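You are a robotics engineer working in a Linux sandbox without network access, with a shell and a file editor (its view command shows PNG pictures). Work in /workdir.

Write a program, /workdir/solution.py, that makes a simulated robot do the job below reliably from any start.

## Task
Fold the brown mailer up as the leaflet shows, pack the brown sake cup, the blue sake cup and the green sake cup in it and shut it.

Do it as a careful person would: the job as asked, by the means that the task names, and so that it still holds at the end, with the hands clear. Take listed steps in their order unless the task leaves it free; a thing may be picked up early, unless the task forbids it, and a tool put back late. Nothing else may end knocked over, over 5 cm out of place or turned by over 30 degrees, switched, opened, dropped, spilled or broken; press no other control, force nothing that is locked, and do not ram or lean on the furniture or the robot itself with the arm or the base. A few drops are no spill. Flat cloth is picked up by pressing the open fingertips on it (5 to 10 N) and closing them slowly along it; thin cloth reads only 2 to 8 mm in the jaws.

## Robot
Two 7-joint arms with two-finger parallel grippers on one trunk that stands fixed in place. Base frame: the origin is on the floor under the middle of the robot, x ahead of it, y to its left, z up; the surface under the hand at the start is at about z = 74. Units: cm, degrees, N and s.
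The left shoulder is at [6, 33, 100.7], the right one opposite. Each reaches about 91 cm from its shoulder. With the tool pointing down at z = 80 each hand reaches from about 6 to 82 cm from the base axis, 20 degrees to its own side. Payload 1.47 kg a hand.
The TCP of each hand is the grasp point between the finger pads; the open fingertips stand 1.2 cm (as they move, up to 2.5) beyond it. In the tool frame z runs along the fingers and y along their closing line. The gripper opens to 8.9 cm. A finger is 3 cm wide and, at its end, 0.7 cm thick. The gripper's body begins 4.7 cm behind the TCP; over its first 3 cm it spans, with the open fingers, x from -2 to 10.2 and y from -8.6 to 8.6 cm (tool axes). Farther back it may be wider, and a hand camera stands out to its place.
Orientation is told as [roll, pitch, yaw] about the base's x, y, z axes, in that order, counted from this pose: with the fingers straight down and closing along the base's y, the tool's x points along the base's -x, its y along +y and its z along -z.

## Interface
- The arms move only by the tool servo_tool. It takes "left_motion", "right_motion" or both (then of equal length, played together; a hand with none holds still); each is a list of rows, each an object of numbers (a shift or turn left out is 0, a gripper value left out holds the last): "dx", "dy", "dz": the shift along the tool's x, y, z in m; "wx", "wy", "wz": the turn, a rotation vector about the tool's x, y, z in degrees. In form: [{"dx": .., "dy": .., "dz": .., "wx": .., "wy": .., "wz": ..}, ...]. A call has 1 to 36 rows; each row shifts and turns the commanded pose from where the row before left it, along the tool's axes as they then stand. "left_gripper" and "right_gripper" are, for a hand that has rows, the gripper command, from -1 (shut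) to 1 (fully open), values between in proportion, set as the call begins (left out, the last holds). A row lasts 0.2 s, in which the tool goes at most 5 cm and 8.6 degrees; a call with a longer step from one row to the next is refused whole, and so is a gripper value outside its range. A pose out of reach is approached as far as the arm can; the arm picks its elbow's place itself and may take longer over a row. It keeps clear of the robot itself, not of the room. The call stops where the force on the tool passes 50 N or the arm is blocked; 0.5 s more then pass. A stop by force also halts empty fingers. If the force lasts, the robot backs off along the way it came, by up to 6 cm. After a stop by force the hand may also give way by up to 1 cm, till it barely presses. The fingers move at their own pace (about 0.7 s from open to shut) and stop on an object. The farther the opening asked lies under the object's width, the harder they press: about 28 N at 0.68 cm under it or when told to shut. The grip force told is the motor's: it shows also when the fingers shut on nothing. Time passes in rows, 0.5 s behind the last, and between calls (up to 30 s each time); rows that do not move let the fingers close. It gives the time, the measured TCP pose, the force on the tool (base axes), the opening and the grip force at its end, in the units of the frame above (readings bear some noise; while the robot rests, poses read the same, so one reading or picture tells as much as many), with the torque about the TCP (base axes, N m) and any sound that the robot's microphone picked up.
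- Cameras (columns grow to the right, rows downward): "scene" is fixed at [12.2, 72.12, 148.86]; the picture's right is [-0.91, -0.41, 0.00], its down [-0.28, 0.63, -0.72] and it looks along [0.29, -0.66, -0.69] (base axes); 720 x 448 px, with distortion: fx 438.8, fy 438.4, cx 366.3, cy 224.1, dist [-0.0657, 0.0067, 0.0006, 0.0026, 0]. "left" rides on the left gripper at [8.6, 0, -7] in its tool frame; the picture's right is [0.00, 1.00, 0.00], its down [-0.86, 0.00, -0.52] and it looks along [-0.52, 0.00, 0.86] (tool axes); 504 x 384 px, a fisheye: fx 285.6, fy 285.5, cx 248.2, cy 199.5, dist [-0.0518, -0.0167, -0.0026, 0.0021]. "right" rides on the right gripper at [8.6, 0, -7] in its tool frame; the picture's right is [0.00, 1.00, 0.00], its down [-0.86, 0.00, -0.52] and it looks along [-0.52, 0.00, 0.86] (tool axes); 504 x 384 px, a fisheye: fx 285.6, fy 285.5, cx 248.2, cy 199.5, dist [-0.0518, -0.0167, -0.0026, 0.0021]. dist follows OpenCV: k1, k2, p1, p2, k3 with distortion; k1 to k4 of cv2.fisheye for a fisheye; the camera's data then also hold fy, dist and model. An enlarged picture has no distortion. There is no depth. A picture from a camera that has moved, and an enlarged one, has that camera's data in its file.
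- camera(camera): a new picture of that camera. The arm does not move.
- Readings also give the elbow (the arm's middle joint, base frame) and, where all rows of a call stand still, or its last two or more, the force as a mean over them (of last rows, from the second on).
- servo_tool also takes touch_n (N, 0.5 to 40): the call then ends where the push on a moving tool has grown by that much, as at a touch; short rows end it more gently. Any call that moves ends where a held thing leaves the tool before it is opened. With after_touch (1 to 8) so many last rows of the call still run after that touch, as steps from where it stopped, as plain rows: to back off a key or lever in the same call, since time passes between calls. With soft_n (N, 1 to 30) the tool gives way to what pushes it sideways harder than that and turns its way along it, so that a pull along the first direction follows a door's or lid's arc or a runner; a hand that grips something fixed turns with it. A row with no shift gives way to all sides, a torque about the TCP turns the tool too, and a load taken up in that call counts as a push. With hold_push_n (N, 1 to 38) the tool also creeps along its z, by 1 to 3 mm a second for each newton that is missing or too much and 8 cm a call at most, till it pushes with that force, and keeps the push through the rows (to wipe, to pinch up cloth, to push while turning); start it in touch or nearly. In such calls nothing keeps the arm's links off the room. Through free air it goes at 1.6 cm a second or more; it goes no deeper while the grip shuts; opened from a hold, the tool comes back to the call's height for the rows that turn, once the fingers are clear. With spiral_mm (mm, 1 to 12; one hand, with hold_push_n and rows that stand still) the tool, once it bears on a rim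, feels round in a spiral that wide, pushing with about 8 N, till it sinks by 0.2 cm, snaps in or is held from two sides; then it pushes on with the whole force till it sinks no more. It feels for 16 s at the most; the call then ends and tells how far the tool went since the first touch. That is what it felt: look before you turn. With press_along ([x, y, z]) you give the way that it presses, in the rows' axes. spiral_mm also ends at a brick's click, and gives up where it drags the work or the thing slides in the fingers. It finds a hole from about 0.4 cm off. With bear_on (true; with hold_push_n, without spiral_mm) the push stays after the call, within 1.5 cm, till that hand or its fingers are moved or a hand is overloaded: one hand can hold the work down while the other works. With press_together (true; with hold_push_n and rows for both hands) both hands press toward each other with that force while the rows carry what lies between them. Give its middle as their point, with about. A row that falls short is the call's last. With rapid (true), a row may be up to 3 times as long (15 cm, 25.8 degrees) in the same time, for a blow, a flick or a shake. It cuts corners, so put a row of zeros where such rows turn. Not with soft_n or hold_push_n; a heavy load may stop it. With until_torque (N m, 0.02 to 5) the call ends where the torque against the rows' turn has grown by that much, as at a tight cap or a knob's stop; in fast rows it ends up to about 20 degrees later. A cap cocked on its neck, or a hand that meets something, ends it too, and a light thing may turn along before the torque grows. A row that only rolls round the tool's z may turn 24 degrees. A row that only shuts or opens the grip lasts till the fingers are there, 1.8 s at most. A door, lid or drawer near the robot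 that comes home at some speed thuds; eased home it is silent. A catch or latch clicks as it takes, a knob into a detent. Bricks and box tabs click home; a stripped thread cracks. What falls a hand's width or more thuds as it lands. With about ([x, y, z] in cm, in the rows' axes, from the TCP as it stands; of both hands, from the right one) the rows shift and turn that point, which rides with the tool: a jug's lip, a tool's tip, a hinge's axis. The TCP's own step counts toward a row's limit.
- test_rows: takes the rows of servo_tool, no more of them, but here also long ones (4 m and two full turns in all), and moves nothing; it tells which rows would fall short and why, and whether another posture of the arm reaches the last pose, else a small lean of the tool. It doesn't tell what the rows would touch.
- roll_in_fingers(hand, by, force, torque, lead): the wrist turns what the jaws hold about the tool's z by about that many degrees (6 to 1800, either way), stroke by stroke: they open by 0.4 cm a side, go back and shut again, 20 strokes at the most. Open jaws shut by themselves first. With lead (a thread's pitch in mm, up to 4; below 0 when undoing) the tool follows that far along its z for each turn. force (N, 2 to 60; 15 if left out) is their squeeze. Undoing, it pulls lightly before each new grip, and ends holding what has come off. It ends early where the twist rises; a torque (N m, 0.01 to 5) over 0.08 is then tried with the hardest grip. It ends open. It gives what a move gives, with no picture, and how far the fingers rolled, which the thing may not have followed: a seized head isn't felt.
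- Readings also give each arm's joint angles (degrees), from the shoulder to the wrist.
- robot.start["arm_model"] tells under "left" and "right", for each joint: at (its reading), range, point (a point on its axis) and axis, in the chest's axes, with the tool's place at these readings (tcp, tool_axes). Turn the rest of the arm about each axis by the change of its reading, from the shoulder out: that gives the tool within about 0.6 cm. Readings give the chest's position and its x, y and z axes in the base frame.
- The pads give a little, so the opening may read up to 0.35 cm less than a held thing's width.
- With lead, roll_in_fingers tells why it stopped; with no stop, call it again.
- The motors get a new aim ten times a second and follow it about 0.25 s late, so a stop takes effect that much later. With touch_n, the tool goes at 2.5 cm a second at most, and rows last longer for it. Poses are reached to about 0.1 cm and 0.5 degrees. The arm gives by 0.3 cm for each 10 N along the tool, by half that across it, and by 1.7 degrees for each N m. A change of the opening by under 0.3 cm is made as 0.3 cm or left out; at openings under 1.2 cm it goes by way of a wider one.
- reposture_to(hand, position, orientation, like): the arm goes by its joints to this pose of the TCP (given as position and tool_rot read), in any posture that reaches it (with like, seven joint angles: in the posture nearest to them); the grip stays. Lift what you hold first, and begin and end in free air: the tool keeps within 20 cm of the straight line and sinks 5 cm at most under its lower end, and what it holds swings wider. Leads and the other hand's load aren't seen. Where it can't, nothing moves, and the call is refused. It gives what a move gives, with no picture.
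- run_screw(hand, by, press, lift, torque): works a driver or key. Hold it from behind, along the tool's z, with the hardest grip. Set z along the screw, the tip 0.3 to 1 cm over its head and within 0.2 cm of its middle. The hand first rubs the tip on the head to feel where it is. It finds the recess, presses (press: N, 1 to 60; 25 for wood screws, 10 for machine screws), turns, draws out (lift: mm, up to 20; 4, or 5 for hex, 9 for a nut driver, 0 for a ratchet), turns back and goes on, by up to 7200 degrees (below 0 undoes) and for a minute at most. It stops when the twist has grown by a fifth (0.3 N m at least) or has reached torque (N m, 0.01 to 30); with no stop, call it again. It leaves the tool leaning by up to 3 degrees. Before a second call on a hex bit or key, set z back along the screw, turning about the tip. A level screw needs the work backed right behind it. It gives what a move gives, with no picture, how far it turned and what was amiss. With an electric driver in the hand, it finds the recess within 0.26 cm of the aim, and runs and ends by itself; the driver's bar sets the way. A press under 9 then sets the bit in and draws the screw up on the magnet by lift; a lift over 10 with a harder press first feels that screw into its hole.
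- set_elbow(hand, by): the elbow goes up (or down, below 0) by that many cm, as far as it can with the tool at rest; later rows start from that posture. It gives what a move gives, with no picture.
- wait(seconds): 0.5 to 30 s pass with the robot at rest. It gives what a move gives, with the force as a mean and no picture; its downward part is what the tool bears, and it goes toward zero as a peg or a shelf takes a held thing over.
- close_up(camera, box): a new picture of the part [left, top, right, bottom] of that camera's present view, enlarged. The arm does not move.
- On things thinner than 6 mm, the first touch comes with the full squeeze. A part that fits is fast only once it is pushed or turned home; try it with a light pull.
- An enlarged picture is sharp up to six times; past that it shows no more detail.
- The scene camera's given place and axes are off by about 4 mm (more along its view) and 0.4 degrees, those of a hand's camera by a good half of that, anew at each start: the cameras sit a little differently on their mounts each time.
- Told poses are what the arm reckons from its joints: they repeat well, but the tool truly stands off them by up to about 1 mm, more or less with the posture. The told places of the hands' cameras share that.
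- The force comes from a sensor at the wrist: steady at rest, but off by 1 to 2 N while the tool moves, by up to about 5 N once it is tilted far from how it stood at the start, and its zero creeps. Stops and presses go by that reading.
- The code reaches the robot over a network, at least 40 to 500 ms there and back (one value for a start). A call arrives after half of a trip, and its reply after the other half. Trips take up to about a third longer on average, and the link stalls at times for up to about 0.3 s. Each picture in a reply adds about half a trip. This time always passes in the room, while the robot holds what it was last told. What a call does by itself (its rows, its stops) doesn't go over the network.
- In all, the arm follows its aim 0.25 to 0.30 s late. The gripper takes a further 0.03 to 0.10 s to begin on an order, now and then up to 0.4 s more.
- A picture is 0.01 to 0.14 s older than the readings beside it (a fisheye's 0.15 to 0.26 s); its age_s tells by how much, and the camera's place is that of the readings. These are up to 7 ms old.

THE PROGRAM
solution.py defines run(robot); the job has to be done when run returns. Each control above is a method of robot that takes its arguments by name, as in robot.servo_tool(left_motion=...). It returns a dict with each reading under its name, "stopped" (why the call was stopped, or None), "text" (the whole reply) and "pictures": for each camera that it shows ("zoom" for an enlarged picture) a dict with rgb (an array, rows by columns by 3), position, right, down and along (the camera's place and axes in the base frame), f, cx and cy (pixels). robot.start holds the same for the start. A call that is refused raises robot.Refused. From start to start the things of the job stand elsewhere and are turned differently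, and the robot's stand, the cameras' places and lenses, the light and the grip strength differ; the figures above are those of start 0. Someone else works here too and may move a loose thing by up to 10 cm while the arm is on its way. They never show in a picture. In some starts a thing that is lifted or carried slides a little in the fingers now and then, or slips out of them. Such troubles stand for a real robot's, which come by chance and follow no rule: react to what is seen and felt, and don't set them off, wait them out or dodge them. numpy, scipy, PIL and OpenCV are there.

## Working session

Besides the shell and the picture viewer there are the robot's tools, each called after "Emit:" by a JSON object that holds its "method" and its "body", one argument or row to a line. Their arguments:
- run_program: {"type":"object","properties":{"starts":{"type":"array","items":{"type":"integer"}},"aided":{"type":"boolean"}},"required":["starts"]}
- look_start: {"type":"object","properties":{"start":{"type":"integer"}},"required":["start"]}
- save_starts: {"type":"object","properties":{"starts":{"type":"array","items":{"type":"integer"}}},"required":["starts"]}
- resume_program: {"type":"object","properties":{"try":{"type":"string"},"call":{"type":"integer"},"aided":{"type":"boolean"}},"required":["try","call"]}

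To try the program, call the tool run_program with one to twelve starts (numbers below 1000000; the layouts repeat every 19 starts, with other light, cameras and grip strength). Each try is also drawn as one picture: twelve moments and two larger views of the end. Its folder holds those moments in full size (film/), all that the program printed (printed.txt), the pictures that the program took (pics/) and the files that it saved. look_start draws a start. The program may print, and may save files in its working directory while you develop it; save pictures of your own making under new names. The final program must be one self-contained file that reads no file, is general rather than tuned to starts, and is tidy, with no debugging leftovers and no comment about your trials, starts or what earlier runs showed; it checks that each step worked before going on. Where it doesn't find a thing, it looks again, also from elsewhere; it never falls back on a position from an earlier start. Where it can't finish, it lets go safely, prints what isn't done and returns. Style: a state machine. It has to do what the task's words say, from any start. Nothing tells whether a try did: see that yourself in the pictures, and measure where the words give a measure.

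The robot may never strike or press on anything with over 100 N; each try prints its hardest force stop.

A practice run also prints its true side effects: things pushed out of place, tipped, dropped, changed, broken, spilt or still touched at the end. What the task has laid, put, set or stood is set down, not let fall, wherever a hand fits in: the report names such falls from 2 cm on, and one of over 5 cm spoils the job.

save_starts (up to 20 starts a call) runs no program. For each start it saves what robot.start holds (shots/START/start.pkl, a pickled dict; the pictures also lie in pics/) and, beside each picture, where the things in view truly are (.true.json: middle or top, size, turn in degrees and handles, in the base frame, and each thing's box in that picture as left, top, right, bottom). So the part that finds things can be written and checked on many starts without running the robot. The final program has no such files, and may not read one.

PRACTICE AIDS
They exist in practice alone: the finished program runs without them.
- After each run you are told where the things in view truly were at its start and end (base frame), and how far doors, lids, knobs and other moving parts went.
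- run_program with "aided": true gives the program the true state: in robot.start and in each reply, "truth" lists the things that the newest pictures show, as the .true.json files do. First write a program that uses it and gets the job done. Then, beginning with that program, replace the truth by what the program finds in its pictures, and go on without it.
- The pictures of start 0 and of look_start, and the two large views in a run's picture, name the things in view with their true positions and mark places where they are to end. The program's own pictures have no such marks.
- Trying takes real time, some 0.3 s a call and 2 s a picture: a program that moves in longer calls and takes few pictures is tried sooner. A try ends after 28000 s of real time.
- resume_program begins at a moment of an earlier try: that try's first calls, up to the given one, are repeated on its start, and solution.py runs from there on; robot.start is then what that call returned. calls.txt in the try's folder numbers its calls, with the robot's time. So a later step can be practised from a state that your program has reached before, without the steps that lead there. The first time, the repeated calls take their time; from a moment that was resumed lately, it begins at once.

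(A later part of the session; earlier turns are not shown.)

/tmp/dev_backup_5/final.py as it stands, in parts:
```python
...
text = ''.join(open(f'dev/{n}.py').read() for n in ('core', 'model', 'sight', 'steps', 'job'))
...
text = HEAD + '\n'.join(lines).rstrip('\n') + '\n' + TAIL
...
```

Emit:
{"method": "run_program", "body": {
  "starts": [13015,14004,15015,12014,16008]
}}

```text
start 13015: the program ran to its end; ended at 1391 s after 529 calls; force stops 0; side effects: none; picture: runs/065_start13015/film.png
truly, at the start (base frame, cm): brown mailer middle [34.2, 15.7, 74.1], turned -75.0 degrees; sake cup middle [47.5, -21.8, 76.8], turned -96.0 degrees; brown mailer inside top [34.6, 15.8, 74.3], turned -75.0 degrees; sake cup middle [39.0, -20.9, 76.8], turned -96.0 degrees; sake cup middle [30.6, -19.9, 76.8], turned -96.0 degrees; order board middle [39.0, -20.9, 74.4], turned -96.0 degrees; brown mailer right outer wall middle [37.6, 3.1, 74.1], turned to -0.0 degrees (shut 90.0, open 0.0); brown mailer right back ear middle [45.1, 6.4, 74.1], turned to 0.0 degrees (shut 90.0, open 0.0); brown mailer back wall middle [42.2, 17.8, 74.1], turned to -0.0 degrees (shut 90.0, open 0.0); brown mailer right wall top middle [38.5, -0.3, 74.1], turned to -0.0 degrees (shut 90.0, open 0.0); brown mailer right front ear middle [29.4, 2.2, 74.1], turned to -0.0 degrees (shut 90.0, open 0.0); brown mailer front wall middle [26.2, 13.5, 74.1], turned to 0.0 degrees (shut 90.0, open 0.0); brown mailer right inner wall middle [39.4, -3.5, 74.1], turned to -0.0 degrees (shut 90.0, open 0.0); brown mailer right lid wing middle [52.9, 9.3, 74.1], turned to 0.0 degrees (shut 90.0, open 0.0); brown mailer lid middle [50.1, 19.9, 74.1], turned to -0.0 degrees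 (shut 90.0, open 0.0); brown mailer left back ear middle [39.0, 29.1, 74.1], turned to 0.0 degrees (shut 90.0, open 0.0)
truly, at the end (base frame, cm): brown mailer right wall top middle [42.1, -2.6, 80.4], turned to 94.0 degrees (shut 90.0, open 0.0); brown mailer left wall top middle [42.4, 16.5, 80.4], turned to 94.0 degrees (shut 90.0, open 0.0); brown mailer right lid wing middle [42.2, -1.5, 77.9], turned to 95.2 degrees (shut 90.0, open 0.0); brown mailer left lid wing middle [42.5, 15.4, 77.9], turned to 96.5 degrees (shut 90.0, open 0.0); brown mailer right outer wall middle [42.1, -2.9, 77.3], turned to 89.6 degrees (shut 90.0, open 0.0); brown mailer left outer wall middle [42.4, 16.8, 77.3], turned to 89.6 degrees (shut 90.0, open 0.0); brown mailer right inner wall middle [42.1, -2.2, 77.3], turned to 85.4 degrees (shut 90.0, open 0.0); brown mailer left inner wall middle [42.4, 16.1, 77.3], turned to 85.3 degrees (shut 90.0, open 0.0); brown mailer lid middle [42.2, 7.0, 80.2], turned to 91.3 degrees (shut 90.0, open 0.0); brown mailer front wall middle [37.0, 7.0, 77.3], turned to 89.2 degrees (shut 90.0, open 0.0); order board middle [39.0, -20.9, 74.4], turned -96.0 degrees; brown mailer back wall middle [47.3, 6.9, 77.3], turned to 91.2 degrees (shut 90.0, open 0.0); mailer leaflet middle [76.7, 14.5, 87.3], turned -81.0 degrees
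truly, parts that move: brown mailer right outer wall turns from 90 (shut) to 0 (open) degrees: -0 at the start, -0.1 to 93 on the way, 89.6 at the end; brown mailer right back ear turns from 90 (shut) to 0 (open) degrees: 0 at the start, -3.9 to 134.7 on the way, 89.5 at the end; brown mailer back wall turns from 90 (shut) to 0 (open) degrees: -0 at the start, -0 to 137.3 on the way, 91.2 at the end; brown mailer right wall top turns from 90 (shut) to 0 (open) degrees: -0 at the start, -0.4 to 95.2 on the way, 94 at the end; brown mailer right front ear turns from 90 (shut) to 0 (open) degrees: -0 at the start, -9.6 to 145.5 on the way, 89.4 at the end; brown mailer front wall turns from 90 (shut) to 0 (open) degrees: 0 at the start, 0 to 139.5 on the way, 89.2 at the end; brown mailer right inner wall turns from 90 (shut) to 0 (open) degrees: -0 at the start, -0 to 109.4 on the way, 85.4 at the end; brown mailer right lid wing turns from 90 (shut) to 0 (open) degrees: 0 at the start, 0 to 165.7 on the way, 95.2 at the end

start 14004: the program ran to its end; ended at 1293 s after 528 calls; force stops 0; side effects: none; picture: runs/065_start14004/film.png
truly, at the start (base frame, cm): brown mailer middle [35.0, 20.1, 74.1], turned -78.0 degrees; sake cup middle [46.4, -19.7, 76.8], turned -91.0 degrees; brown mailer inside top [35.4, 20.2, 74.3], turned -78.0 degrees; sake cup middle [37.9, -19.5, 76.8], turned -91.0 degrees; sake cup middle [29.4, -19.4, 76.8], turned -91.0 degrees; brown mailer lid middle [51.1, 23.4, 74.1], turned to -0.0 degrees (shut 90.0, open 0.0); brown mailer back wall middle [43.1, 21.8, 74.1], turned to -0.0 degrees (shut 90.0, open 0.0); brown mailer right lid wing middle [53.3, 12.7, 74.1], turned to 0.0 degrees (shut 90.0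, open 0.0); brown mailer tuck flap middle [58.7, 25.0, 74.1], turned to -0.0 degrees (shut 90.0, open 0.0); brown mailer right back ear middle [45.4, 10.2, 74.1], turned to 0.0 degrees (shut 90.0, open 0.0); brown mailer left lid wing middle [48.8, 34.2, 74.1], turned to 0.0 degrees (shut 90.0, open 0.0); brown mailer left back ear middle [40.6, 33.2, 74.1], turned to 0.0 degrees (shut 90.0, open 0.0); brown mailer right outer wall middle [37.6, 7.3, 74.1], turned to -0.0 degrees (shut 90.0, open 0.0); mailer leaflet middle [76.1, 17.6, 87.3], turned -85.0 degrees; brown mailer right wall top middle [38.4, 3.9, 74.1], turned to -0.0 degrees (shut 90.0, open 0.0); order board middle [37.9, -19.5, 74.4], turned -91.0 degrees
truly, at the end (base frame, cm): brown mailer left wall top middle [42.2, 16.5, 80.4], turned to 94.4 degrees (shut 90.0, open 0.0); brown mailer right wall top middle [42.1, -2.5, 80.4], turned to 94.0 degrees (shut 90.0, open 0.0); brown mailer left lid wing middle [42.3, 15.5, 77.9], turned to 95.1 degrees (shut 90.0, open 0.0); brown mailer right lid wing middle [42.2, -1.5, 77.9], turned to 95.1 degrees (shut 90.0, open 0.0); brown mailer left outer wall middle [42.2, 16.9, 77.3], turned to 89.6 degrees (shut 90.0, open 0.0); brown mailer right outer wall middle [42.1, -2.8, 77.3], turned to 89.6 degrees (shut 90.0, open 0.0); brown mailer left inner wall middle [42.2, 16.2, 77.3], turned to 84.9 degrees (shut 90.0, open 0.0); brown mailer right inner wall middle [42.1, -2.1, 77.3], turned to 85.3 degrees (shut 90.0, open 0.0); brown mailer lid middle [42.2, 7.0, 80.2], turned to 91.4 degrees (shut 90.0, open 0.0); brown mailer front wall middle [36.9, 7.0, 77.3], turned to 89.2 degrees (shut 90.0, open 0.0); order board middle [37.9, -19.5, 74.4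], turned -91.0 degrees; brown mailer back wall middle [47.2, 7.0, 77.3], turned to 91.2 degrees (shut 90.0, open 0.0); mailer leaflet middle [76.2, 17.6, 87.3], turned -85.0 degrees
truly, parts that move: brown mailer lid turns from 90 (shut) to 0 (open) degrees: -0 at the start, -2.1 to 91.5 on the way, 91.4 at the end; brown mailer back wall turns from 90 (shut) to 0 (open) degrees: -0 at the start, -0 to 137.8 on the way, 91.2 at the end; brown mailer right lid wing turns from 90 (shut) to 0 (open) degrees: 0 at the start, 0 to 162.4 on the way, 95.1 at the end; brown mailer tuck flap turns from 90 (shut) to 0 (open) degrees: -0 at the start, -0 to 137.9 on the way, 88.2 at the end; brown mailer right back ear turns from 90 (shut) to 0 (open) degrees: 0 at the start, -4.7 to 133.1 on the way, 89.5 at the end; brown mailer left lid wing turns from 90 (shut) to 0 (open) degrees: 0 at the start, -0.6 to 164.3 on the way, 95.1 at the end; brown mailer left back ear turns from 90 (shut) to 0 (open) degrees: 0 at the start, -4.7 to 134.6 on the way, 89.5 at the end; brown mailer right outer wall turns from 90 (shut) to 0 (open) degrees: -0 at the start, -0.2 to 93.2 on the way, 89.6 at the end

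start 15015: the program ran to its end; ended at 1268 s after 528 calls; force stops 0; side effects: none; picture: runs/065_start15015/film.png
truly, at the start (base frame, cm): brown mailer middle [32.7, 15.8, 74.1], turned -109.0 degrees; sake cup middle [49.9, -20.2, 76.8], turned -90.0 degrees; brown mailer inside top [33.1, 15.7, 74.3], turned -109.0 degrees; sake cup middle [41.4, -20.2, 76.8], turned -90.0 degrees; sake cup middle [32.9, -20.2, 76.8], turned -90.0 degrees; order board middle [41.4, -20.2, 74.4], turned -90.0 degrees; brown mailer back wall middle [40.6, 13.1, 74.1], turned to -0.0 degrees (shut 90.0, open 0.0); brown mailer lid middle [48.3, 10.5, 74.1], turned to -0.0 degrees (shut 90.0, open 0.0); brown mailer left lid wing middle [51.8, 21.0, 74.1], turned to 0.0 degrees (shut 90.0, open 0.0); brown mailer left back ear middle [44.2, 24.3, 74.1], turned to 0.0 degrees (shut 90.0, open 0.0); brown mailer tuck flap middle [55.7, 8.0, 74.1], turned to -0.0 degrees (shut 90.0, open 0.0); brown mailer right lid wing middle [44.8, 0.1, 74.1], turned to 0.0 degrees (shut 90.0, open 0.0); brown mailer right back ear middle [36.7, 2.1, 74.1], turned to 0.0 degrees (shut 90.0, open 0.0); brown mailer left outer wall middle [36.9, 28.1, 74.1], turned to -0.0 degrees (shut 90.0, open 0.0); brown mailer right outer wall middle [28.6, 3.5, 74.1], turned to -0.0 degrees (shut 90.0, open 0.0); brown mailer left wall top middle [38.0, 31.4, 74.1], turned to -0.0 degrees (shut 90.0, open 0.0)
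truly, at the end (base frame, cm): brown mailer right wall top middle [41.9, -2.6, 80.4], turned to 93.9 degrees (shut 90.0, open 0.0); brown mailer left wall top middle [41.9, 16.5, 80.4], turned to 94.1 degrees (shut 90.0, open 0.0); brown mailer right lid wing middle [42.0, -1.6, 77.9], turned to 94.8 degrees (shut 90.0, open 0.0); brown mailer left lid wing middle [42.0, 15.4, 77.9], turned to 94.9 degrees (shut 90.0, open 0.0); brown mailer right outer wall middle [41.9, -2.9, 77.3], turned to 89.6 degrees (shut 90.0, open 0.0); brown mailer left outer wall middle [41.9, 16.8, 77.3], turned to 89.6 degrees (shut 90.0, open 0.0); brown mailer right inner wall middle [41.9, -2.2, 77.3], turned to 85.4 degrees (shut 90.0, open 0.0); brown mailer left inner wall middle [41.9, 16.1, 77.3], turned to 85.3 degrees (shut 90.0, open 0.0); brown mailer lid middle [41.9, 6.9, 80.2], turned to 91.3 degrees (shut 90.0, open 0.0); brown mailer front wall middle [36.7, 6.9, 77.3], turned to 89.2 degrees (shut 90.0, open 0.0); order board middle [41.4, -20.2, 74.4], turned -90.0 degrees; brown mailer back wall middle [47.0, 6.9, 77.3], turned to 91.2 degrees (shut 90.0, open 0.0)
truly, parts that move: brown mailer back wall turns from 90 (shut) to 0 (open) degrees: -0 at the start, -0 to 138 on the way, 91.2 at the end; brown mailer lid turns from 90 (shut) to 0 (open) degrees: -0 at the start, -2.2 to 91.5 on the way, 91.3 at the end; brown mailer left lid wing turns from 90 (shut) to 0 (open) degrees: 0 at the start, -0.6 to 164.7 on the way, 94.9 at the end; brown mailer left back ear turns from 90 (shut) to 0 (open) degrees: 0 at the start, -5 to 133.9 on the way, 89.5 at the end; brown mailer tuck flap turns from 90 (shut) to 0 (open) degrees: -0 at the start, -0 to 138.5 on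 the way, 88.3 at the end; brown mailer right lid wing turns from 90 (shut) to 0 (open) degrees: 0 at the start, 0 to 165 on the way, 94.8 at the end; brown mailer right back ear turns from 90 (shut) to 0 (open) degrees: 0 at the start, -5 to 135.4 on the way, 89.5 at the end; brown mailer left outer wall turns from 90 (shut) to 0 (open) degrees: -0 at the start, -0.3 to 90.4 on the way, 89.6 at the end

start 12014: the program ran to its end; ended at 1211 s after 518 calls; force stops 0; side effects: none; picture: runs/065_start12014/film.png
truly, at the start (base frame, cm): brown mailer middle [33.4, 14.9, 74.1], turned -93.0 degrees; sake cup middle [46.6, -21.0, 76.8], turned -85.0 degrees; brown mailer inside top [33.8, 14.9, 74.3], turned -93.0 degrees; sake cup middle [38.1, -21.8, 76.8], turned -85.0 degrees; sake cup middle [29.6, -22.6, 76.8], turned -85.0 degrees; order board middle [38.1, -21.8, 74.4], turned -85.0 degrees; brown mailer back wall middle [41.7, 14.4, 74.1], turned to -0.0 degrees (shut 90.0, open 0.0); brown mailer lid middle [49.8, 13.9, 74.1], turned to -0.0 degrees (shut 90.0, open 0.0); brown mailer left back ear middle [42.2, 26.1, 74.1], turned to 0.0 degrees (shut 90.0, open 0.0); brown mailer left lid wing middle [50.4, 24.9, 74.1], turned to 0.0 degrees (shut 90.0, open 0.0); brown mailer left outer wall middle [34.1, 27.9, 74.1], turned to -0.0 degrees (shut 90.0, open 0.0); brown mailer right back ear middle [40.8, 2.7, 74.1], turned to 0.0 degrees (shut 90.0, open 0.0); brown mailer tuck flap middle [57.5, 13.4, 74.1], turned to -0.0 degrees (shut 90.0, open 0.0); brown mailer right lid wing middle [49.1, 2.9, 74.1], turned to 0.0 degrees (shut 90.0, open 0.0); brown mailer left wall top middle [34.4, 31.3, 74.1], turned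 to -0.0 degrees (shut 90.0, open 0.0); brown mailer front wall middle [25.1, 15.4, 74.1], turned to 0.0 degrees (shut 90.0, open 0.0)
truly, at the end (base frame, cm): brown mailer right wall top middle [41.6, -2.3, 80.4], turned to 94.0 degrees (shut 90.0, open 0.0); brown mailer left wall top middle [41.9, 16.7, 80.4], turned to 94.1 degrees (shut 90.0, open 0.0); brown mailer right lid wing middle [41.8, -1.4, 77.9], turned to 93.6 degrees (shut 90.0, open 0.0); brown mailer left lid wing middle [42.0, 15.7, 77.9], turned to 94.7 degrees (shut 90.0, open 0.0); brown mailer right outer wall middle [41.6, -2.7, 77.3], turned to 89.6 degrees (shut 90.0, open 0.0); brown mailer left outer wall middle [41.9, 17.0, 77.3], turned to 89.6 degrees (shut 90.0, open 0.0); brown mailer right inner wall middle [41.6, -2.0, 77.3], turned to 85.4 degrees (shut 90.0, open 0.0); brown mailer left inner wall middle [41.9, 16.3, 77.3], turned to 85.2 degrees (shut 90.0, open 0.0); brown mailer lid middle [41.8, 7.2, 80.2], turned to 91.3 degrees (shut 90.0, open 0.0); brown mailer front wall middle [36.5, 7.3, 77.3], turned to 89.2 degrees (shut 90.0, open 0.0); brown mailer back wall middle [46.8, 7.1, 77.3], turned to 91.2 degrees (shut 90.0, open 0.0); order board middle [38.1, -21.8, 74.4], turned -85.0 degrees; mailer leaflet middle [77.5, 13.5, 87.3], turned -100.0 degrees
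truly, parts that move: brown mailer back wall turns from 90 (shut) to 0 (open) degrees: -0 at the start, -0 to 138.5 on the way, 91.2 at the end; brown mailer lid turns from 90 (shut) to 0 (open) degrees: -0 at the start, -2.3 to 91.5 on the way, 91.3 at the end; brown mailer left back ear turns from 90 (shut) to 0 (open) degrees: 0 at the start, -5.8 to 135.6 on the way, 89.5 at the end; brown mailer left lid wing turns from 90 (shut) to 0 (open) degrees: 0 at the start, -0.6 to 164.7 on the way, 94.7 at the end; brown mailer left outer wall turns from 90 (shut) to 0 (open) degrees: -0 at the start, -0 to 90.4 on the way, 89.6 at the end; brown mailer right back ear turns from 90 (shut) to 0 (open) degrees: 0 at the start, -5.8 to 135.5 on the way, 89.5 at the end; brown mailer tuck flap turns from 90 (shut) to 0 (open) degrees: -0 at the start, -0 to 139.1 on the way, 88.2 at the end; brown mailer right lid wing turns from 90 (shut) to 0 (open) degrees: 0 at the start, 0 to 163.4 on the way, 93.6 at the end

start 16008: the program ran to its end; ended at 1351 s after 526 calls; force stops 0; side effects: none; picture: runs/065_start16008/film.png
truly, at the start (base frame, cm): brown mailer middle [32.0, 15.6, 74.1], turned -79.0 degrees; sake cup middle [48.1, -20.5, 76.8], turned -90.0 degrees; brown mailer inside top [32.4, 15.7, 74.3], turned -79.0 degrees; sake cup middle [39.6, -20.5, 76.8], turned -90.0 degrees; sake cup middle [31.1, -20.6, 76.8], turned -90.0 degrees; order board middle [39.6, -20.5, 74.4], turned -90.0 degrees; brown mailer right back ear middle [42.3, 5.7, 74.1], turned to 0.0 degrees (shut 90.0, open 0.0); brown mailer right outer wall middle [34.6, 2.8, 74.1], turned to -0.0 degrees (shut 90.0, open 0.0); brown mailer back wall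 middle [40.2, 17.2, 74.1], turned to -0.0 degrees (shut 90.0, open 0.0); brown mailer right inner wall middle [35.9, -3.9, 74.1], turned to -0.0 degrees (shut 90.0, open 0.0); brown mailer right wall top middle [35.2, -0.6, 74.1], turned to -0.0 degrees (shut 90.0, open 0.0); brown mailer right lid wing middle [50.3, 8.0, 74.1], turned to 0.0 degrees (shut 90.0, open 0.0); brown mailer lid middle [48.1, 18.8, 74.1], turned to -0.0 degrees (shut 90.0, open 0.0); brown mailer right front ear middle [26.3, 2.5, 74.1], turned to -0.0 degrees (shut 90.0, open 0.0); brown mailer front wall middle [23.9, 14.0, 74.1], turned to 0.0 degrees (shut 90.0, open 0.0); brown mailer left back ear middle [37.7, 28.7, 74.1], turned to 0.0 degrees (shut 90.0, open 0.0)
truly, at the end (base frame, cm): brown mailer right wall top middle [41.8, -2.5, 80.4], turned to 94.0 degrees (shut 90.0, open 0.0); brown mailer left wall top middle [41.9, 16.6, 80.4], turned to 94.1 degrees (shut 90.0, open 0.0); brown mailer left lid wing middle [42.0, 15.5, 77.9], turned to 94.8 degrees (shut 90.0, open 0.0); brown mailer right lid wing middle [42.0, -1.5, 77.9], turned to 95.2 degrees (shut 90.0, open 0.0); brown mailer left outer wall middle [41.9, 16.9, 77.3], turned to 89.6 degrees (shut 90.0, open 0.0); brown mailer right outer wall middle [41.8, -2.8, 77.3], turned to 89.6 degrees (shut 90.0, open 0.0); brown mailer left inner wall middle [41.9, 16.2, 77.3], turned to 85.2 degrees (shut 90.0, open 0.0); brown mailer right inner wall middle [41.8, -2.1, 77.3], turned to 85.3 degrees (shut 90.0, open 0.0); brown mailer lid middle [41.9, 7.0, 80.2], turned to 91.4 degrees (shut 90.0, open 0.0); brown mailer front wall middle [36.7, 7.0, 77.3], turned to 89.2 degrees (shut 90.0, open 0.0); order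 board middle [39.6, -20.5, 74.4], turned -90.0 degrees; brown mailer back wall middle [47.0, 7.0, 77.3], turned to 91.2 degrees (shut 90.0, open 0.0)
truly, parts that move: brown mailer right back ear turns from 90 (shut) to 0 (open) degrees: 0 at the start, -5.1 to 135.6 on the way, 89.5 at the end; brown mailer right outer wall turns from 90 (shut) to 0 (open) degrees: -0 at the start, -0 to 93.1 on the way, 89.6 at the end; brown mailer back wall turns from 90 (shut) to 0 (open) degrees: -0 at the start, -0 to 138.1 on the way, 91.2 at the end; brown mailer right inner wall turns from 90 (shut) to 0 (open) degrees: -0 at the start, -0 to 109.2 on the way, 85.3 at the end; brown mailer right wall top turns from 90 (shut) to 0 (open) degrees: -0 at the start, -0.4 to 94.1 on the way, 94 at the end; brown mailer right lid wing turns from 90 (shut) to 0 (open) degrees: 0 at the start, 0 to 164.5 on the way, 95.2 at the end; brown mailer lid turns from 90 (shut) to 0 (open) degrees: -0 at the start, -2.6 to 91.5 on the way, 91.4 at the end; brown mailer right front ear turns from 90 (shut) to 0 (open) degrees: -0 at the start, -9.8 to 145.3 on the way, 89.4 at the end
```

```bash
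cd /workdir; cat > tmp/ends.py <<'E'
import sys,glob,os
from PIL import Image,ImageDraw
runs=sorted(glob.glob(f'runs/{sys.argv[1]}_*')); o=Image.new('RGB',(250*len(runs),720))
for k,r in enumerate(runs):
    P=sorted(glob.glob(r+'/pics/*_right.png'))
    for j,p in enumerate(P[-2:]): o.paste(Image.open(p).convert('RGB').crop((152,50,352,260)).resize((250,262)),(250*k,262*j))
    o.paste(Image.open(sorted(glob.glob(r+'/film/*.png'))[-1]).convert('RGB').crop((70,0,570,392)).resize((250,196)),(250*k,524))
    ImageDraw.Draw(o).text((250*k+4,4),r[14:],fill='yellow'); print(r,repr(open(r+'/printed.txt').read()) if os.path.exists(r+'/printed.txt') else None)
o.save(f'tmp/ends_{sys.argv[1]}.png')
E
python3 tmp/ends.py 065
```

```text
runs/065_start12014 ''
runs/065_start13015 ''
runs/065_start14004 ''
runs/065_start15015 ''
runs/065_start16008 ''
```

View /workdir/tmp/ends_065.png

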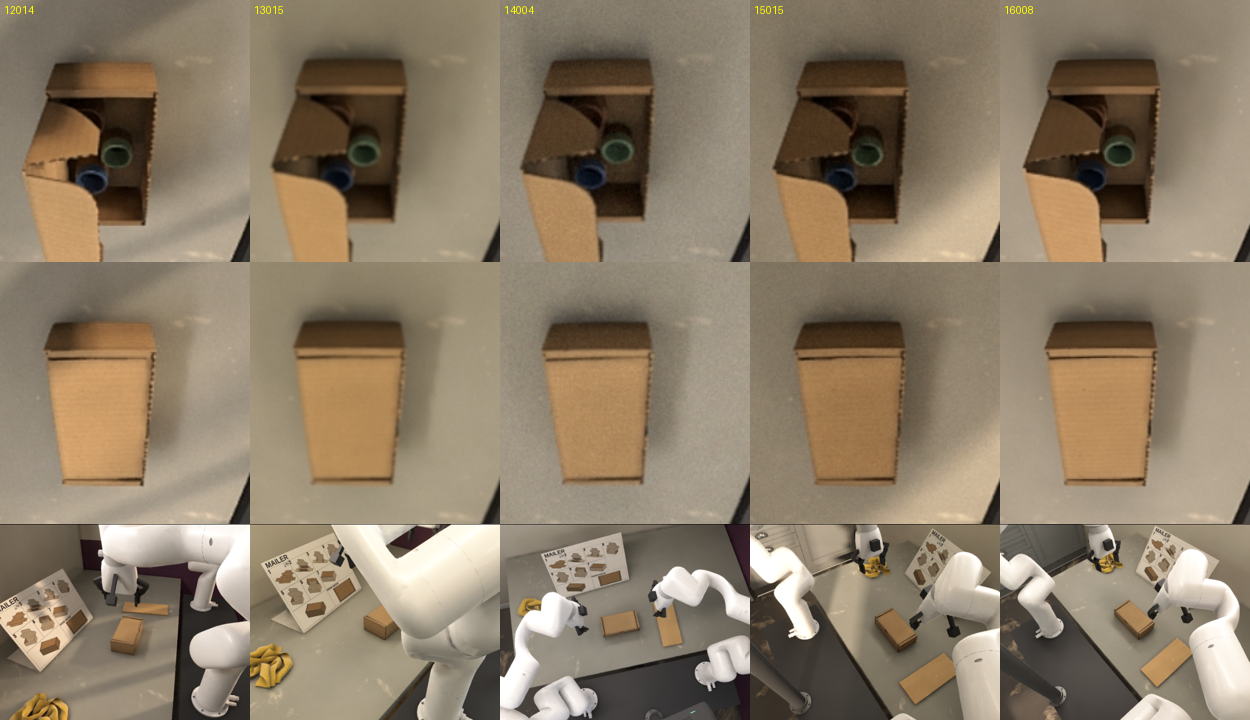

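Emit:
{"method": "run_program", "body": {
  "starts": [17102,18053,19013,20021,11005]
}}

```text
start 17102: the program ran to its end; ended at 1304 s after 542 calls; force stops 0; side effects: none; picture: runs/066_start17102/film.png
truly, at the start (base frame, cm): brown mailer middle [37.4, 18.8, 74.1], turned -91.0 degrees; sake cup middle [47.8, -20.5, 76.8], turned -82.0 degrees; brown mailer inside top [37.8, 18.8, 74.3], turned -91.0 degrees; sake cup middle [39.4, -21.7, 76.8], turned -82.0 degrees; sake cup middle [30.9, -22.8, 76.8], turned -82.0 degrees; order board middle [39.4, -21.7, 74.4], turned -82.0 degrees; brown mailer back wall middle [45.7, 18.6, 74.1], turned to -0.0 degrees (shut 90.0, open 0.0); brown mailer left back ear middle [45.8, 30.4, 74.1], turned to 0.0 degrees (shut 90.0, open 0.0); brown mailer left outer wall middle [37.6, 31.8, 74.1], turned to -0.0 degrees (shut 90.0, open 0.0); brown mailer right inner wall middle [37.1, -1.1, 74.1], turned to -0.0 degrees (shut 90.0, open 0.0); brown mailer front wall middle [29.1, 18.9, 74.1], turned to 0.0 degrees (shut 90.0, open 0.0); brown mailer lid middle [53.9, 18.5, 74.1], turned to -0.0 degrees (shut 90.0, open 0.0); brown mailer right back ear middle [45.4, 6.9, 74.1], turned to 0.0 degrees (shut 90.0, open 0.0); brown mailer left wall top middle [37.7, 35.3, 74.1], turned to -0.0 degrees (shut 90.0, open 0.0); brown mailer right outer wall middle [37.2, 5.8, 74.1], turned to -0.0 degrees (shut 90.0, open 0.0); brown mailer left lid wing middle [54.0, 29.5, 74.1], turned to 0.0 degrees (shut 90.0, open 0.0)
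truly, at the end (base frame, cm): brown mailer left wall top middle [41.9, 16.5, 80.4], turned to 94.1 degrees (shut 90.0, open 0.0); brown mailer right wall top middle [42.0, -2.6, 80.4], turned to 94.0 degrees (shut 90.0, open 0.0); brown mailer left lid wing middle [42.0, 15.4, 77.9], turned to 95.3 degrees (shut 90.0, open 0.0); brown mailer right lid wing middle [42.1, -1.5, 77.9], turned to 95.6 degrees (shut 90.0, open 0.0); brown mailer left outer wall middle [41.9, 16.8, 77.3], turned to 89.6 degrees (shut 90.0, open 0.0); brown mailer right outer wall middle [42.0, -2.9, 77.3], turned to 89.6 degrees (shut 90.0, open 0.0); brown mailer left inner wall middle [41.9, 16.1, 77.3], turned to 85.2 degrees (shut 90.0, open 0.0); brown mailer right inner wall middle [42.0, -2.2, 77.3], turned to 85.3 degrees (shut 90.0, open 0.0); brown mailer lid middle [42.0, 6.9, 80.2], turned to 91.4 degrees (shut 90.0, open 0.0); brown mailer front wall middle [36.7, 6.9, 77.3], turned to 89.2 degrees (shut 90.0, open 0.0); brown mailer back wall middle [47.0, 7.0, 77.3], turned to 91.2 degrees (shut 90.0, open 0.0); order board middle [39.4, -21.7, 74.4], turned -82.0 degrees; mailer leaflet middle [77.4, 12.3, 87.3], turned -90.0 degrees
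truly, parts that move: brown mailer back wall turns from 90 (shut) to 0 (open) degrees: -0 at the start, -0 to 138.6 on the way, 91.2 at the end; brown mailer left back ear turns from 90 (shut) to 0 (open) degrees: 0 at the start, -5.9 to 134.8 on the way, 89.5 at the end; brown mailer left outer wall turns from 90 (shut) to 0 (open) degrees: -0 at the start, -0 to 90.4 on the way, 89.6 at the end; brown mailer right inner wall turns from 90 (shut) to 0 (open) degrees: -0 at the start, -0 to 109.9 on the way, 85.3 at the end; brown mailer front wall turns from 90 (shut) to 0 (open) degrees: 0 at the start, 0 to 140 on the way, 89.2 at the end; brown mailer lid turns from 90 (shut) to 0 (open) degrees: -0 at the start, -2.2 to 91.5 on the way, 91.4 at the end; brown mailer right back ear turns from 90 (shut) to 0 (open) degrees: 0 at the start, -5.9 to 136.4 on the way, 89.5 at the end; brown mailer left wall top turns from 90 (shut) to 0 (open) degrees: -0 at the start, -0 to 98.9 on the way, 94.1 at the end

start 18053: the program ran to its end; ended at 1248 s after 529 calls; force stops 0; side effects: none; picture: runs/066_start18053/film.png
truly, at the start (base frame, cm): brown mailer middle [36.3, 18.4, 74.1], turned -118.0 degrees; sake cup middle [44.1, -20.6, 76.8], turned -86.0 degrees; brown mailer inside top [36.6, 18.2, 74.3], turned -118.0 degrees; sake cup middle [35.6, -21.2, 76.8], turned -86.0 degrees; sake cup middle [27.1, -21.8, 76.8], turned -86.0 degrees; brown mailer left back ear middle [49.0, 25.0, 74.1], turned to 0.0 degrees (shut 90.0, open 0.0); brown mailer left lid wing middle [56.0, 20.4, 74.1], turned to 0.0 degrees (shut 90.0, open 0.0); brown mailer left outer wall middle [42.4, 29.9, 74.1], turned to -0.0 degrees (shut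 90.0, open 0.0); brown mailer back wall middle [43.6, 14.5, 74.1], turned to -0.0 degrees (shut 90.0, open 0.0); brown mailer left wall top middle [44.0, 33.0, 74.1], turned to -0.0 degrees (shut 90.0, open 0.0); brown mailer lid middle [50.8, 10.7, 74.1], turned to -0.0 degrees (shut 90.0, open 0.0); brown mailer left inner wall middle [45.6, 36.0, 74.1], turned to -0.0 degrees (shut 90.0, open 0.0); order board middle [35.6, -21.2, 74.4], turned -86.0 degrees; brown mailer left front ear middle [34.6, 32.6, 74.1], turned to -0.0 degrees (shut 90.0, open 0.0); brown mailer tuck flap middle [57.6, 7.0, 74.1], turned to -0.0 degrees (shut 90.0, open 0.0); brown mailer front wall middle [29.0, 22.3, 74.1], turned to 0.0 degrees (shut 90.0, open 0.0)
truly, at the end (base frame, cm): brown mailer left wall top middle [42.3, 16.7, 80.4], turned to 94.1 degrees (shut 90.0, open 0.0); brown mailer right wall top middle [42.1, -2.4, 80.4], turned to 93.9 degrees (shut 90.0, open 0.0); brown mailer left lid wing middle [42.4, 15.6, 77.9], turned to 96.1 degrees (shut 90.0, open 0.0); brown mailer right lid wing middle [42.2, -1.3, 77.9], turned to 96.1 degrees (shut 90.0, open 0.0); brown mailer left outer wall middle [42.3, 17.0, 77.3], turned to 89.6 degrees (shut 90.0, open 0.0); brown mailer right outer wall middle [42.1, -2.7, 77.3], turned to 89.6 degrees (shut 90.0, open 0.0); brown mailer left inner wall middle [42.3, 16.3, 77.3], turned to 85.2 degrees (shut 90.0, open 0.0); brown mailer right inner wall middle [42.1, -2.0, 77.3], turned to 85.5 degrees (shut 90.0, open 0.0); brown mailer lid middle [42.2, 7.2, 80.2], turned to 91.4 degrees (shut 90.0, open 0.0); brown mailer front wall middle [37.0, 7.2, 77.3], turned to 89.2 degrees (shut 90.0, open 0.0); brown mailer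 back wall middle [47.3, 7.1, 77.3], turned to 91.2 degrees (shut 90.0, open 0.0); order board middle [35.6, -21.2, 74.4], turned -86.0 degrees; mailer leaflet middle [78.7, 17.5, 87.3], turned -103.0 degrees
truly, parts that move: brown mailer left back ear turns from 90 (shut) to 0 (open) degrees: 0 at the start, -4.4 to 135.8 on the way, 89.5 at the end; brown mailer left lid wing turns from 90 (shut) to 0 (open) degrees: 0 at the start, -0.5 to 167.4 on the way, 96.1 at the end; brown mailer left outer wall turns from 90 (shut) to 0 (open) degrees: -0 at the start, -0 to 90.4 on the way, 89.6 at the end; brown mailer back wall turns from 90 (shut) to 0 (open) degrees: -0 at the start, -0 to 137.7 on the way, 91.2 at the end; brown mailer left wall top turns from 90 (shut) to 0 (open) degrees: -0 at the start, -0 to 99.3 on the way, 94.1 at the end; brown mailer lid turns from 90 (shut) to 0 (open) degrees: -0 at the start, -2.2 to 91.5 on the way, 91.4 at the end; brown mailer left inner wall turns from 90 (shut) to 0 (open) degrees: -0 at the start, -0 to 109.7 on the way, 85.2 at the end; brown mailer left front ear turns from 90 (shut) to 0 (open) degrees: -0 at the start, -9.9 to 144.8 on the way, 89.4 at the end

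start 19013: the program ran to its end; ended at 1320 s after 527 calls; force stops 0; side effects: none; picture: runs/066_start19013/film.png
truly, at the start (base frame, cm): brown mailer middle [33.5, 17.3, 74.1], turned -111.0 degrees; sake cup middle [47.5, -21.7, 76.8], turned -92.0 degrees; brown mailer inside top [33.9, 17.2, 74.3], turned -111.0 degrees; sake cup middle [39.0, -21.4, 76.8], turned -92.0 degrees; sake cup middle [30.5, -21.1, 76.8], turned -92.0 degrees; order board middle [39.0, -21.4, 74.4], turned -92.0 degrees; brown mailer back wall middle [41.3, 14.3, 74.1], turned to -0.0 degrees (shut 90.0, open 0.0); brown mailer right back ear middle [36.9, 3.4, 74.1], turned to 0.0 degrees (shut 90.0, open 0.0); brown mailer right outer wall middle [28.8, 5.2, 74.1], turned to -0.0 degrees (shut 90.0, open 0.0); brown mailer lid middle [48.9, 11.4, 74.1], turned to -0.0 degrees (shut 90.0, open 0.0); brown mailer right lid wing middle [44.9, 1.1, 74.1], turned to 0.0 degrees (shut 90.0, open 0.0); brown mailer right wall top middle [27.6, 1.9, 74.1], turned to -0.0 degrees (shut 90.0, open 0.0); brown mailer front wall middle [25.8, 20.3, 74.1], turned to 0.0 degrees (shut 90.0, open 0.0); brown mailer right front ear middle [21.7, 9.3, 74.1], turned to -0.0 degrees (shut 90.0, open 0.0); brown mailer left back ear middle [45.4, 25.3, 74.1], turned to 0.0 degrees (shut 90.0, open 0.0); brown mailer right inner wall middle [26.4, -1.2, 74.1], turned to -0.0 degrees (shut 90.0, open 0.0)
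truly, at the end (base frame, cm): brown mailer left wall top middle [41.8, 16.6, 80.4], turned to 94.1 degrees (shut 90.0, open 0.0); brown mailer right wall top middle [41.7, -2.4, 80.4], turned to 93.9 degrees (shut 90.0, open 0.0); brown mailer left lid wing middle [42.0, 15.6, 77.9], turned to 94.3 degrees (shut 90.0, open 0.0); brown mailer right lid wing middle [41.9, -1.5, 77.9], turned to 94.0 degrees (shut 90.0, open 0.0); brown mailer left outer wall middle [41.8, 16.9, 77.3], turned to 89.6 degrees (shut 90.0, open 0.0); brown mailer right outer wall middle [41.7, -2.8, 77.3], turned to 89.6 degrees (shut 90.0, open 0.0); brown mailer left inner wall middle [41.8, 16.2, 77.3], turned to 85.2 degrees (shut 90.0, open 0.0); brown mailer right inner wall middle [41.7, -2.1, 77.3], turned to 85.4 degrees (shut 90.0, open 0.0); brown mailer lid middle [41.8, 7.1, 80.2], turned to 91.4 degrees (shut 90.0, open 0.0); brown mailer front wall middle [36.6, 7.1, 77.3], turned to 89.2 degrees (shut 90.0, open 0.0); brown mailer back wall middle [46.8, 7.1, 77.3], turned to 91.2 degrees (shut 90.0, open 0.0); order board middle [39.0, -21.4, 74.4], turned -92.0 degrees; mailer leaflet middle [76.8, 17.6, 87.3], turned -95.0 degrees
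truly, parts that move: brown mailer back wall turns from 90 (shut) to 0 (open) degrees: -0 at the start, -0 to 138.4 on the way, 91.2 at the end; brown mailer right back ear turns from 90 (shut) to 0 (open) degrees: 0 at the start, -5.6 to 135.4 on the way, 89.5 at the end; brown mailer right outer wall turns from 90 (shut) to 0 (open) degrees: -0 at the start, -0 to 92.9 on the way, 89.6 at the end; brown mailer lid turns from 90 (shut) to 0 (open) degrees: -0 at the start, -2.4 to 91.5 on the way, 91.4 at the end; brown mailer right lid wing turns from 90 (shut) to 0 (open) degrees: 0 at the start, 0 to 162.9 on the way, 94 at the end; brown mailer right wall top turns from 90 (shut) to 0 (open) degrees: -0 at the start, -0.4 to 94.1 on the way, 93.9 at the end; brown mailer front wall turns from 90 (shut) to 0 (open) degrees: 0 at the start, 0 to 139.3 on the way, 89.2 at the end; brown mailer right front ear turns from 90 (shut) to 0 (open) degrees: -0 at the start, -9.2 to 142 on the way, 89.4 at the end

start 20021: the program ran to its end; ended at 1341 s after 553 calls; force stops 0; side effects: none; picture: runs/066_start20021/film.png
truly, at the start (base frame, cm): brown mailer middle [30.3, 17.7, 74.1], turned -101.0 degrees; sake cup middle [46.7, -20.0, 76.8], turned -87.0 degrees; brown mailer inside top [30.7, 17.6, 74.3], turned -101.0 degrees; sake cup middle [38.2, -20.4, 76.8], turned -87.0 degrees; sake cup middle [29.7, -20.8, 76.8], turned -87.0 degrees; brown mailer lid middle [46.5, 14.6, 74.1], turned to -0.0 degrees (shut 90.0, open 0.0); brown mailer back wall middle [38.5, 16.1, 74.1], turned to -0.0 degrees (shut 90.0, open 0.0); brown mailer tuck flap middle [54.1, 13.1, 74.1], turned to -0.0 degrees (shut 90.0, open 0.0);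 brown mailer right lid wing middle [44.3, 3.8, 74.1], turned to 0.0 degrees (shut 90.0, open 0.0); brown mailer left lid wing middle [48.6, 25.4, 74.1], turned to 0.0 degrees (shut 90.0, open 0.0); brown mailer right back ear middle [36.1, 4.6, 74.1], turned to 0.0 degrees (shut 90.0, open 0.0); brown mailer left back ear middle [40.6, 27.7, 74.1], turned to 0.0 degrees (shut 90.0, open 0.0); order board middle [38.2, -20.4, 74.4], turned -87.0 degrees; brown mailer right outer wall middle [27.8, 5.0, 74.1], turned to -0.0 degrees (shut 90.0, open 0.0); brown mailer left outer wall middle [32.8, 30.5, 74.1], turned to -0.0 degrees (shut 90.0, open 0.0); brown mailer right wall top middle [27.2, 1.5, 74.1], turned to -0.0 degrees (shut 90.0, open 0.0)
truly, at the end (base frame, cm): brown mailer left wall top middle [41.6, 16.6, 80.4], turned to 94.1 degrees (shut 90.0, open 0.0); brown mailer right wall top middle [41.6, -2.5, 80.4], turned to 93.9 degrees (shut 90.0, open 0.0); brown mailer right lid wing middle [41.7, -1.5, 77.9], turned to 92.7 degrees (shut 90.0, open 0.0); brown mailer left lid wing middle [41.8, 15.6, 77.9], turned to 94.8 degrees (shut 90.0, open 0.0); brown mailer left outer wall middle [41.6, 16.9, 77.3], turned to 89.6 degrees (shut 90.0, open 0.0); brown mailer right outer wall middle [41.6, -2.8, 77.3], turned to 89.6 degrees (shut 90.0, open 0.0); brown mailer left inner wall middle [41.6, 16.2, 77.3], turned to 85.2 degrees (shut 90.0, open 0.0); brown mailer right inner wall middle [41.6, -2.1, 77.3], turned to 85.4 degrees (shut 90.0, open 0.0); brown mailer lid middle [41.6, 7.1, 80.2], turned to 91.3 degrees (shut 90.0, open 0.0); brown mailer front wall middle [36.4, 7.1, 77.3], turned to 89.2 degrees (shut 90.0, open 0.0); order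 board middle [38.2, -20.4, 74.4], turned -87.0 degrees; brown mailer back wall middle [46.7, 7.0, 77.3], turned to 91.2 degrees (shut 90.0, open 0.0); mailer leaflet middle [78.0, 15.1, 87.3], turned -77.0 degrees
truly, parts that move: brown mailer lid turns from 90 (shut) to 0 (open) degrees: -0 at the start, -2.5 to 91.5 on the way, 91.3 at the end; brown mailer back wall turns from 90 (shut) to 0 (open) degrees: -0 at the start, -0 to 139.7 on the way, 91.2 at the end; brown mailer tuck flap turns from 90 (shut) to 0 (open) degrees: -0 at the start, -0 to 138 on the way, 88.2 at the end; brown mailer right lid wing turns from 90 (shut) to 0 (open) degrees: 0 at the start, 0 to 163.5 on the way, 92.7 at the end; brown mailer left lid wing turns from 90 (shut) to 0 (open) degrees: 0 at the start, -0.6 to 164.1 on the way, 94.8 at the end; brown mailer right back ear turns from 90 (shut) to 0 (open) degrees: 0 at the start, -7.3 to 136.9 on the way, 89.4 at the end; brown mailer left back ear turns from 90 (shut) to 0 (open) degrees: 0 at the start, -7.3 to 135.5 on the way, 89.5 at the end; brown mailer right outer wall turns from 90 (shut) to 0 (open) degrees: -0 at the start, -0.1 to 93 on the way, 89.6 at the end

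start 11005: the program ran to its end; ended at 1347 s after 528 calls; force stops 0; side effects: none; picture: runs/066_start11005/film.png
truly, at the start (base frame, cm): brown mailer middle [33.2, 16.2, 74.1], turned -99.0 degrees; sake cup middle [46.5, -21.8, 76.8], turned -92.0 degrees; brown mailer inside top [33.6, 16.1, 74.3], turned -99.0 degrees; sake cup middle [38.0, -21.5, 76.8], turned -92.0 degrees; sake cup middle [29.5, -21.3, 76.8], turned -92.0 degrees; brown mailer back wall middle [41.4, 14.9, 74.1], turned to -0.0 degrees (shut 90.0, open 0.0); brown mailer left back ear middle [43.1, 26.6, 74.1], turned to 0.0 degrees (shut 90.0, open 0.0); brown mailer lid middle [49.5, 13.7, 74.1], turned to -0.0 degrees (shut 90.0, open 0.0); brown mailer left lid wing middle [51.1, 24.6, 74.1], turned to 0.0 degrees (shut 90.0, open 0.0); brown mailer left outer wall middle [35.2, 29.0, 74.1], turned to -0.0 degrees (shut 90.0, open 0.0); order board middle [38.0, -21.5, 74.4], turned -92.0 degrees; brown mailer left wall top middle [35.7, 32.5, 74.1], turned to -0.0 degrees (shut 90.0, open 0.0); brown mailer right back ear middle [39.5, 3.3, 74.1], turned to 0.0 degrees (shut 90.0, open 0.0); brown mailer tuck flap middle [57.1, 12.5, 74.1], turned to -0.0 degrees (shut 90.0, open 0.0); brown mailer right lid wing middle [47.8, 2.8, 74.1], turned to 0.0 degrees (shut 90.0, open 0.0); brown mailer front wall middle [25.0, 17.4, 74.1], turned to 0.0 degrees (shut 90.0, open 0.0)
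truly, at the end (base frame, cm): brown mailer right wall top middle [42.0, -2.5, 80.4], turned to 94.0 degrees (shut 90.0, open 0.0); brown mailer left wall top middle [41.8, 16.5, 80.4], turned to 94.0 degrees (shut 90.0, open 0.0); brown mailer right lid wing middle [42.1, -1.5, 77.9], turned to 95.0 degrees (shut 90.0, open 0.0); brown mailer left lid wing middle [41.9, 15.5, 77.9], turned to 95.1 degrees (shut 90.0, open 0.0); brown mailer right outer wall middle [42.0, -2.8, 77.3], turned to 89.6 degrees (shut 90.0, open 0.0); brown mailer left outer wall middle [41.8, 16.9, 77.3], turned to 89.6 degrees (shut 90.0, open 0.0); brown mailer right inner wall middle [42.0, -2.1, 77.3], turned to 85.3 degrees (shut 90.0, open 0.0); brown mailer left inner wall middle [41.8, 16.2, 77.3], turned to 85.3 degrees (shut 90.0, open 0.0); brown mailer lid middle [41.9, 7.0, 80.2], turned to 91.4 degrees (shut 90.0, open 0.0); brown mailer front wall middle [36.7, 7.0, 77.3], turned to 89.2 degrees (shut 90.0, open 0.0); brown mailer back wall middle [47.0, 7.1, 77.3], turned to 91.2 degrees (shut 90.0, open 0.0); order board middle [38.0, -21.5, 74.4], turned -92.0 degrees
truly, parts that move: brown mailer back wall turns from 90 (shut) to 0 (open) degrees: -0 at the start, -0 to 138.1 on the way, 91.2 at the end; brown mailer left back ear turns from 90 (shut) to 0 (open) degrees: 0 at the start, -5.1 to 134.3 on the way, 89.5 at the end; brown mailer lid turns from 90 (shut) to 0 (open) degrees: -0 at the start, -1.5 to 91.5 on the way, 91.4 at the end; brown mailer left lid wing turns from 90 (shut) to 0 (open) degrees: 0 at the start, -0.8 to 163 on the way, 95.1 at the end; brown mailer left outer wall turns from 90 (shut) to 0 (open) degrees: -0 at the start, -0 to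 90.4 on the way, 89.6 at the end; brown mailer left wall top turns from 90 (shut) to 0 (open) degrees: -0 at the start, -0 to 98.6 on the way, 94 at the end; brown mailer right back ear turns from 90 (shut) to 0 (open) degrees: 0 at the start, -5.1 to 134.8 on the way, 89.5 at the end; brown mailer tuck flap turns from 90 (shut) to 0 (open) degrees: -0 at the start, -0 to 137.7 on the way, 88.2 at the end
```

```bash
cd /workdir; python3 tmp/ends.py 066; cmp solution.py runs/066_start11005/solution.py && cmp solution.py runs/065_start13015/solution.py && echo same; python3 - <<'E'
import glob,cv2,numpy as np
from PIL import Image,ImageDraw
runs=sorted(glob.glob('runs/06[56]_*')); o=Image.new('RGB',(1250,524))
for k,r in enumerate(runs):
    p=sorted(glob.glob(r+'/pics/*_right.png'))[-4]
    o.paste(Image.open(p).convert('RGB').crop((152,50,352,260)).resize((250,262)),(250*(k%5),262*(k//5))); ImageDraw.Draw(o).text((250*(k%5)+4,262*(k//5)+4),r[14:],fill='yellow')
o.save('tmp/cups_final.png')
E
tail -3 runs/065_start14004/calls.txt; grep -n -E "open\(|pickle|truth|import os" solution.py; grep -n "#" solution.py | cut -c1-150; tail -8 solution.py
```

```text
runs/066_start11005 ''
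runs/066_start17102 ''
runs/066_start18053 ''
runs/066_start19013 ''
runs/066_start20021 ''
same
526 1291.8 s camera
527 1293.2 s wait
528 1293.3 s camera
17:DOWN = np.diag([-1.0, 1.0, -1.0])      # tool axes with the fingers straight down
18:FULL = 8.9                             # widest opening
22:ELBOW_OUT = {'left': [-115, 35, 135, 125, -12, 74, 117], 'right': [-85, 22, 124, 117, -8, 67, 132]}   # joint angles
206:# The mailer, in its own frame: u toward the lid, v to the left, from the middle of its base.
211:HIGH = 27.0                            # TCP height that clears the standing lid
212:MIDDLE = (42, 14)                      # of the table's part that both hands work on
213:STIFFNESS = vec(14, 14, 30)            # of an arm, N/cm
219:CUP_YAWS = (-45, -70, -20, -95, 0)     # ways to turn the hand that takes a cup, the handiest first
220:CUP_HEIGHT, GLAZE, SLEEVE = 3.8, (2.35, 3.75), 0.17    # the glaze shows between these heights, above a paper sleeve
255:FOCAL, PICTURE = 400.0, (960, 680)     # of the straightened pictures, in pixels
256:GREY = (0.06, 0.0, -0.13)              # the table's usual tint, as logarithms of the colours over green
257:MOUNT_ERROR = vec(0.25, 0.25, 0.25, 0.25, 0.25, 0.25)   # of a hand camera, in cm and degrees
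313:        self.fit = 0.0                 # the share of its outline that was found in the pictures
700:        self.locked = set()            # the sides whose inner walls have clicked home
701:        self.packed = {}               # the places of the cups that stand in the mailer
702:        self.missed = 0                # how often the present cup could not be gripped
844:        else:                          # it has been rolled and has sprung back, so it lies over the ears
1114:VIEWPOINTS = ((-2, 16, 30, 14), (5, 13, 36, 8), (-6, 19, 33, 16))   # ahead, aside, up and lean of the hands
            raise Failed('the mailer is not to be seen')
        self.box, self.folds = shape.frame, shape.folds
        if len(self.locked) == 2:
            self.packed = dict(cups_in(self.box, views))


def run(robot):
    Job(robot).run()
```

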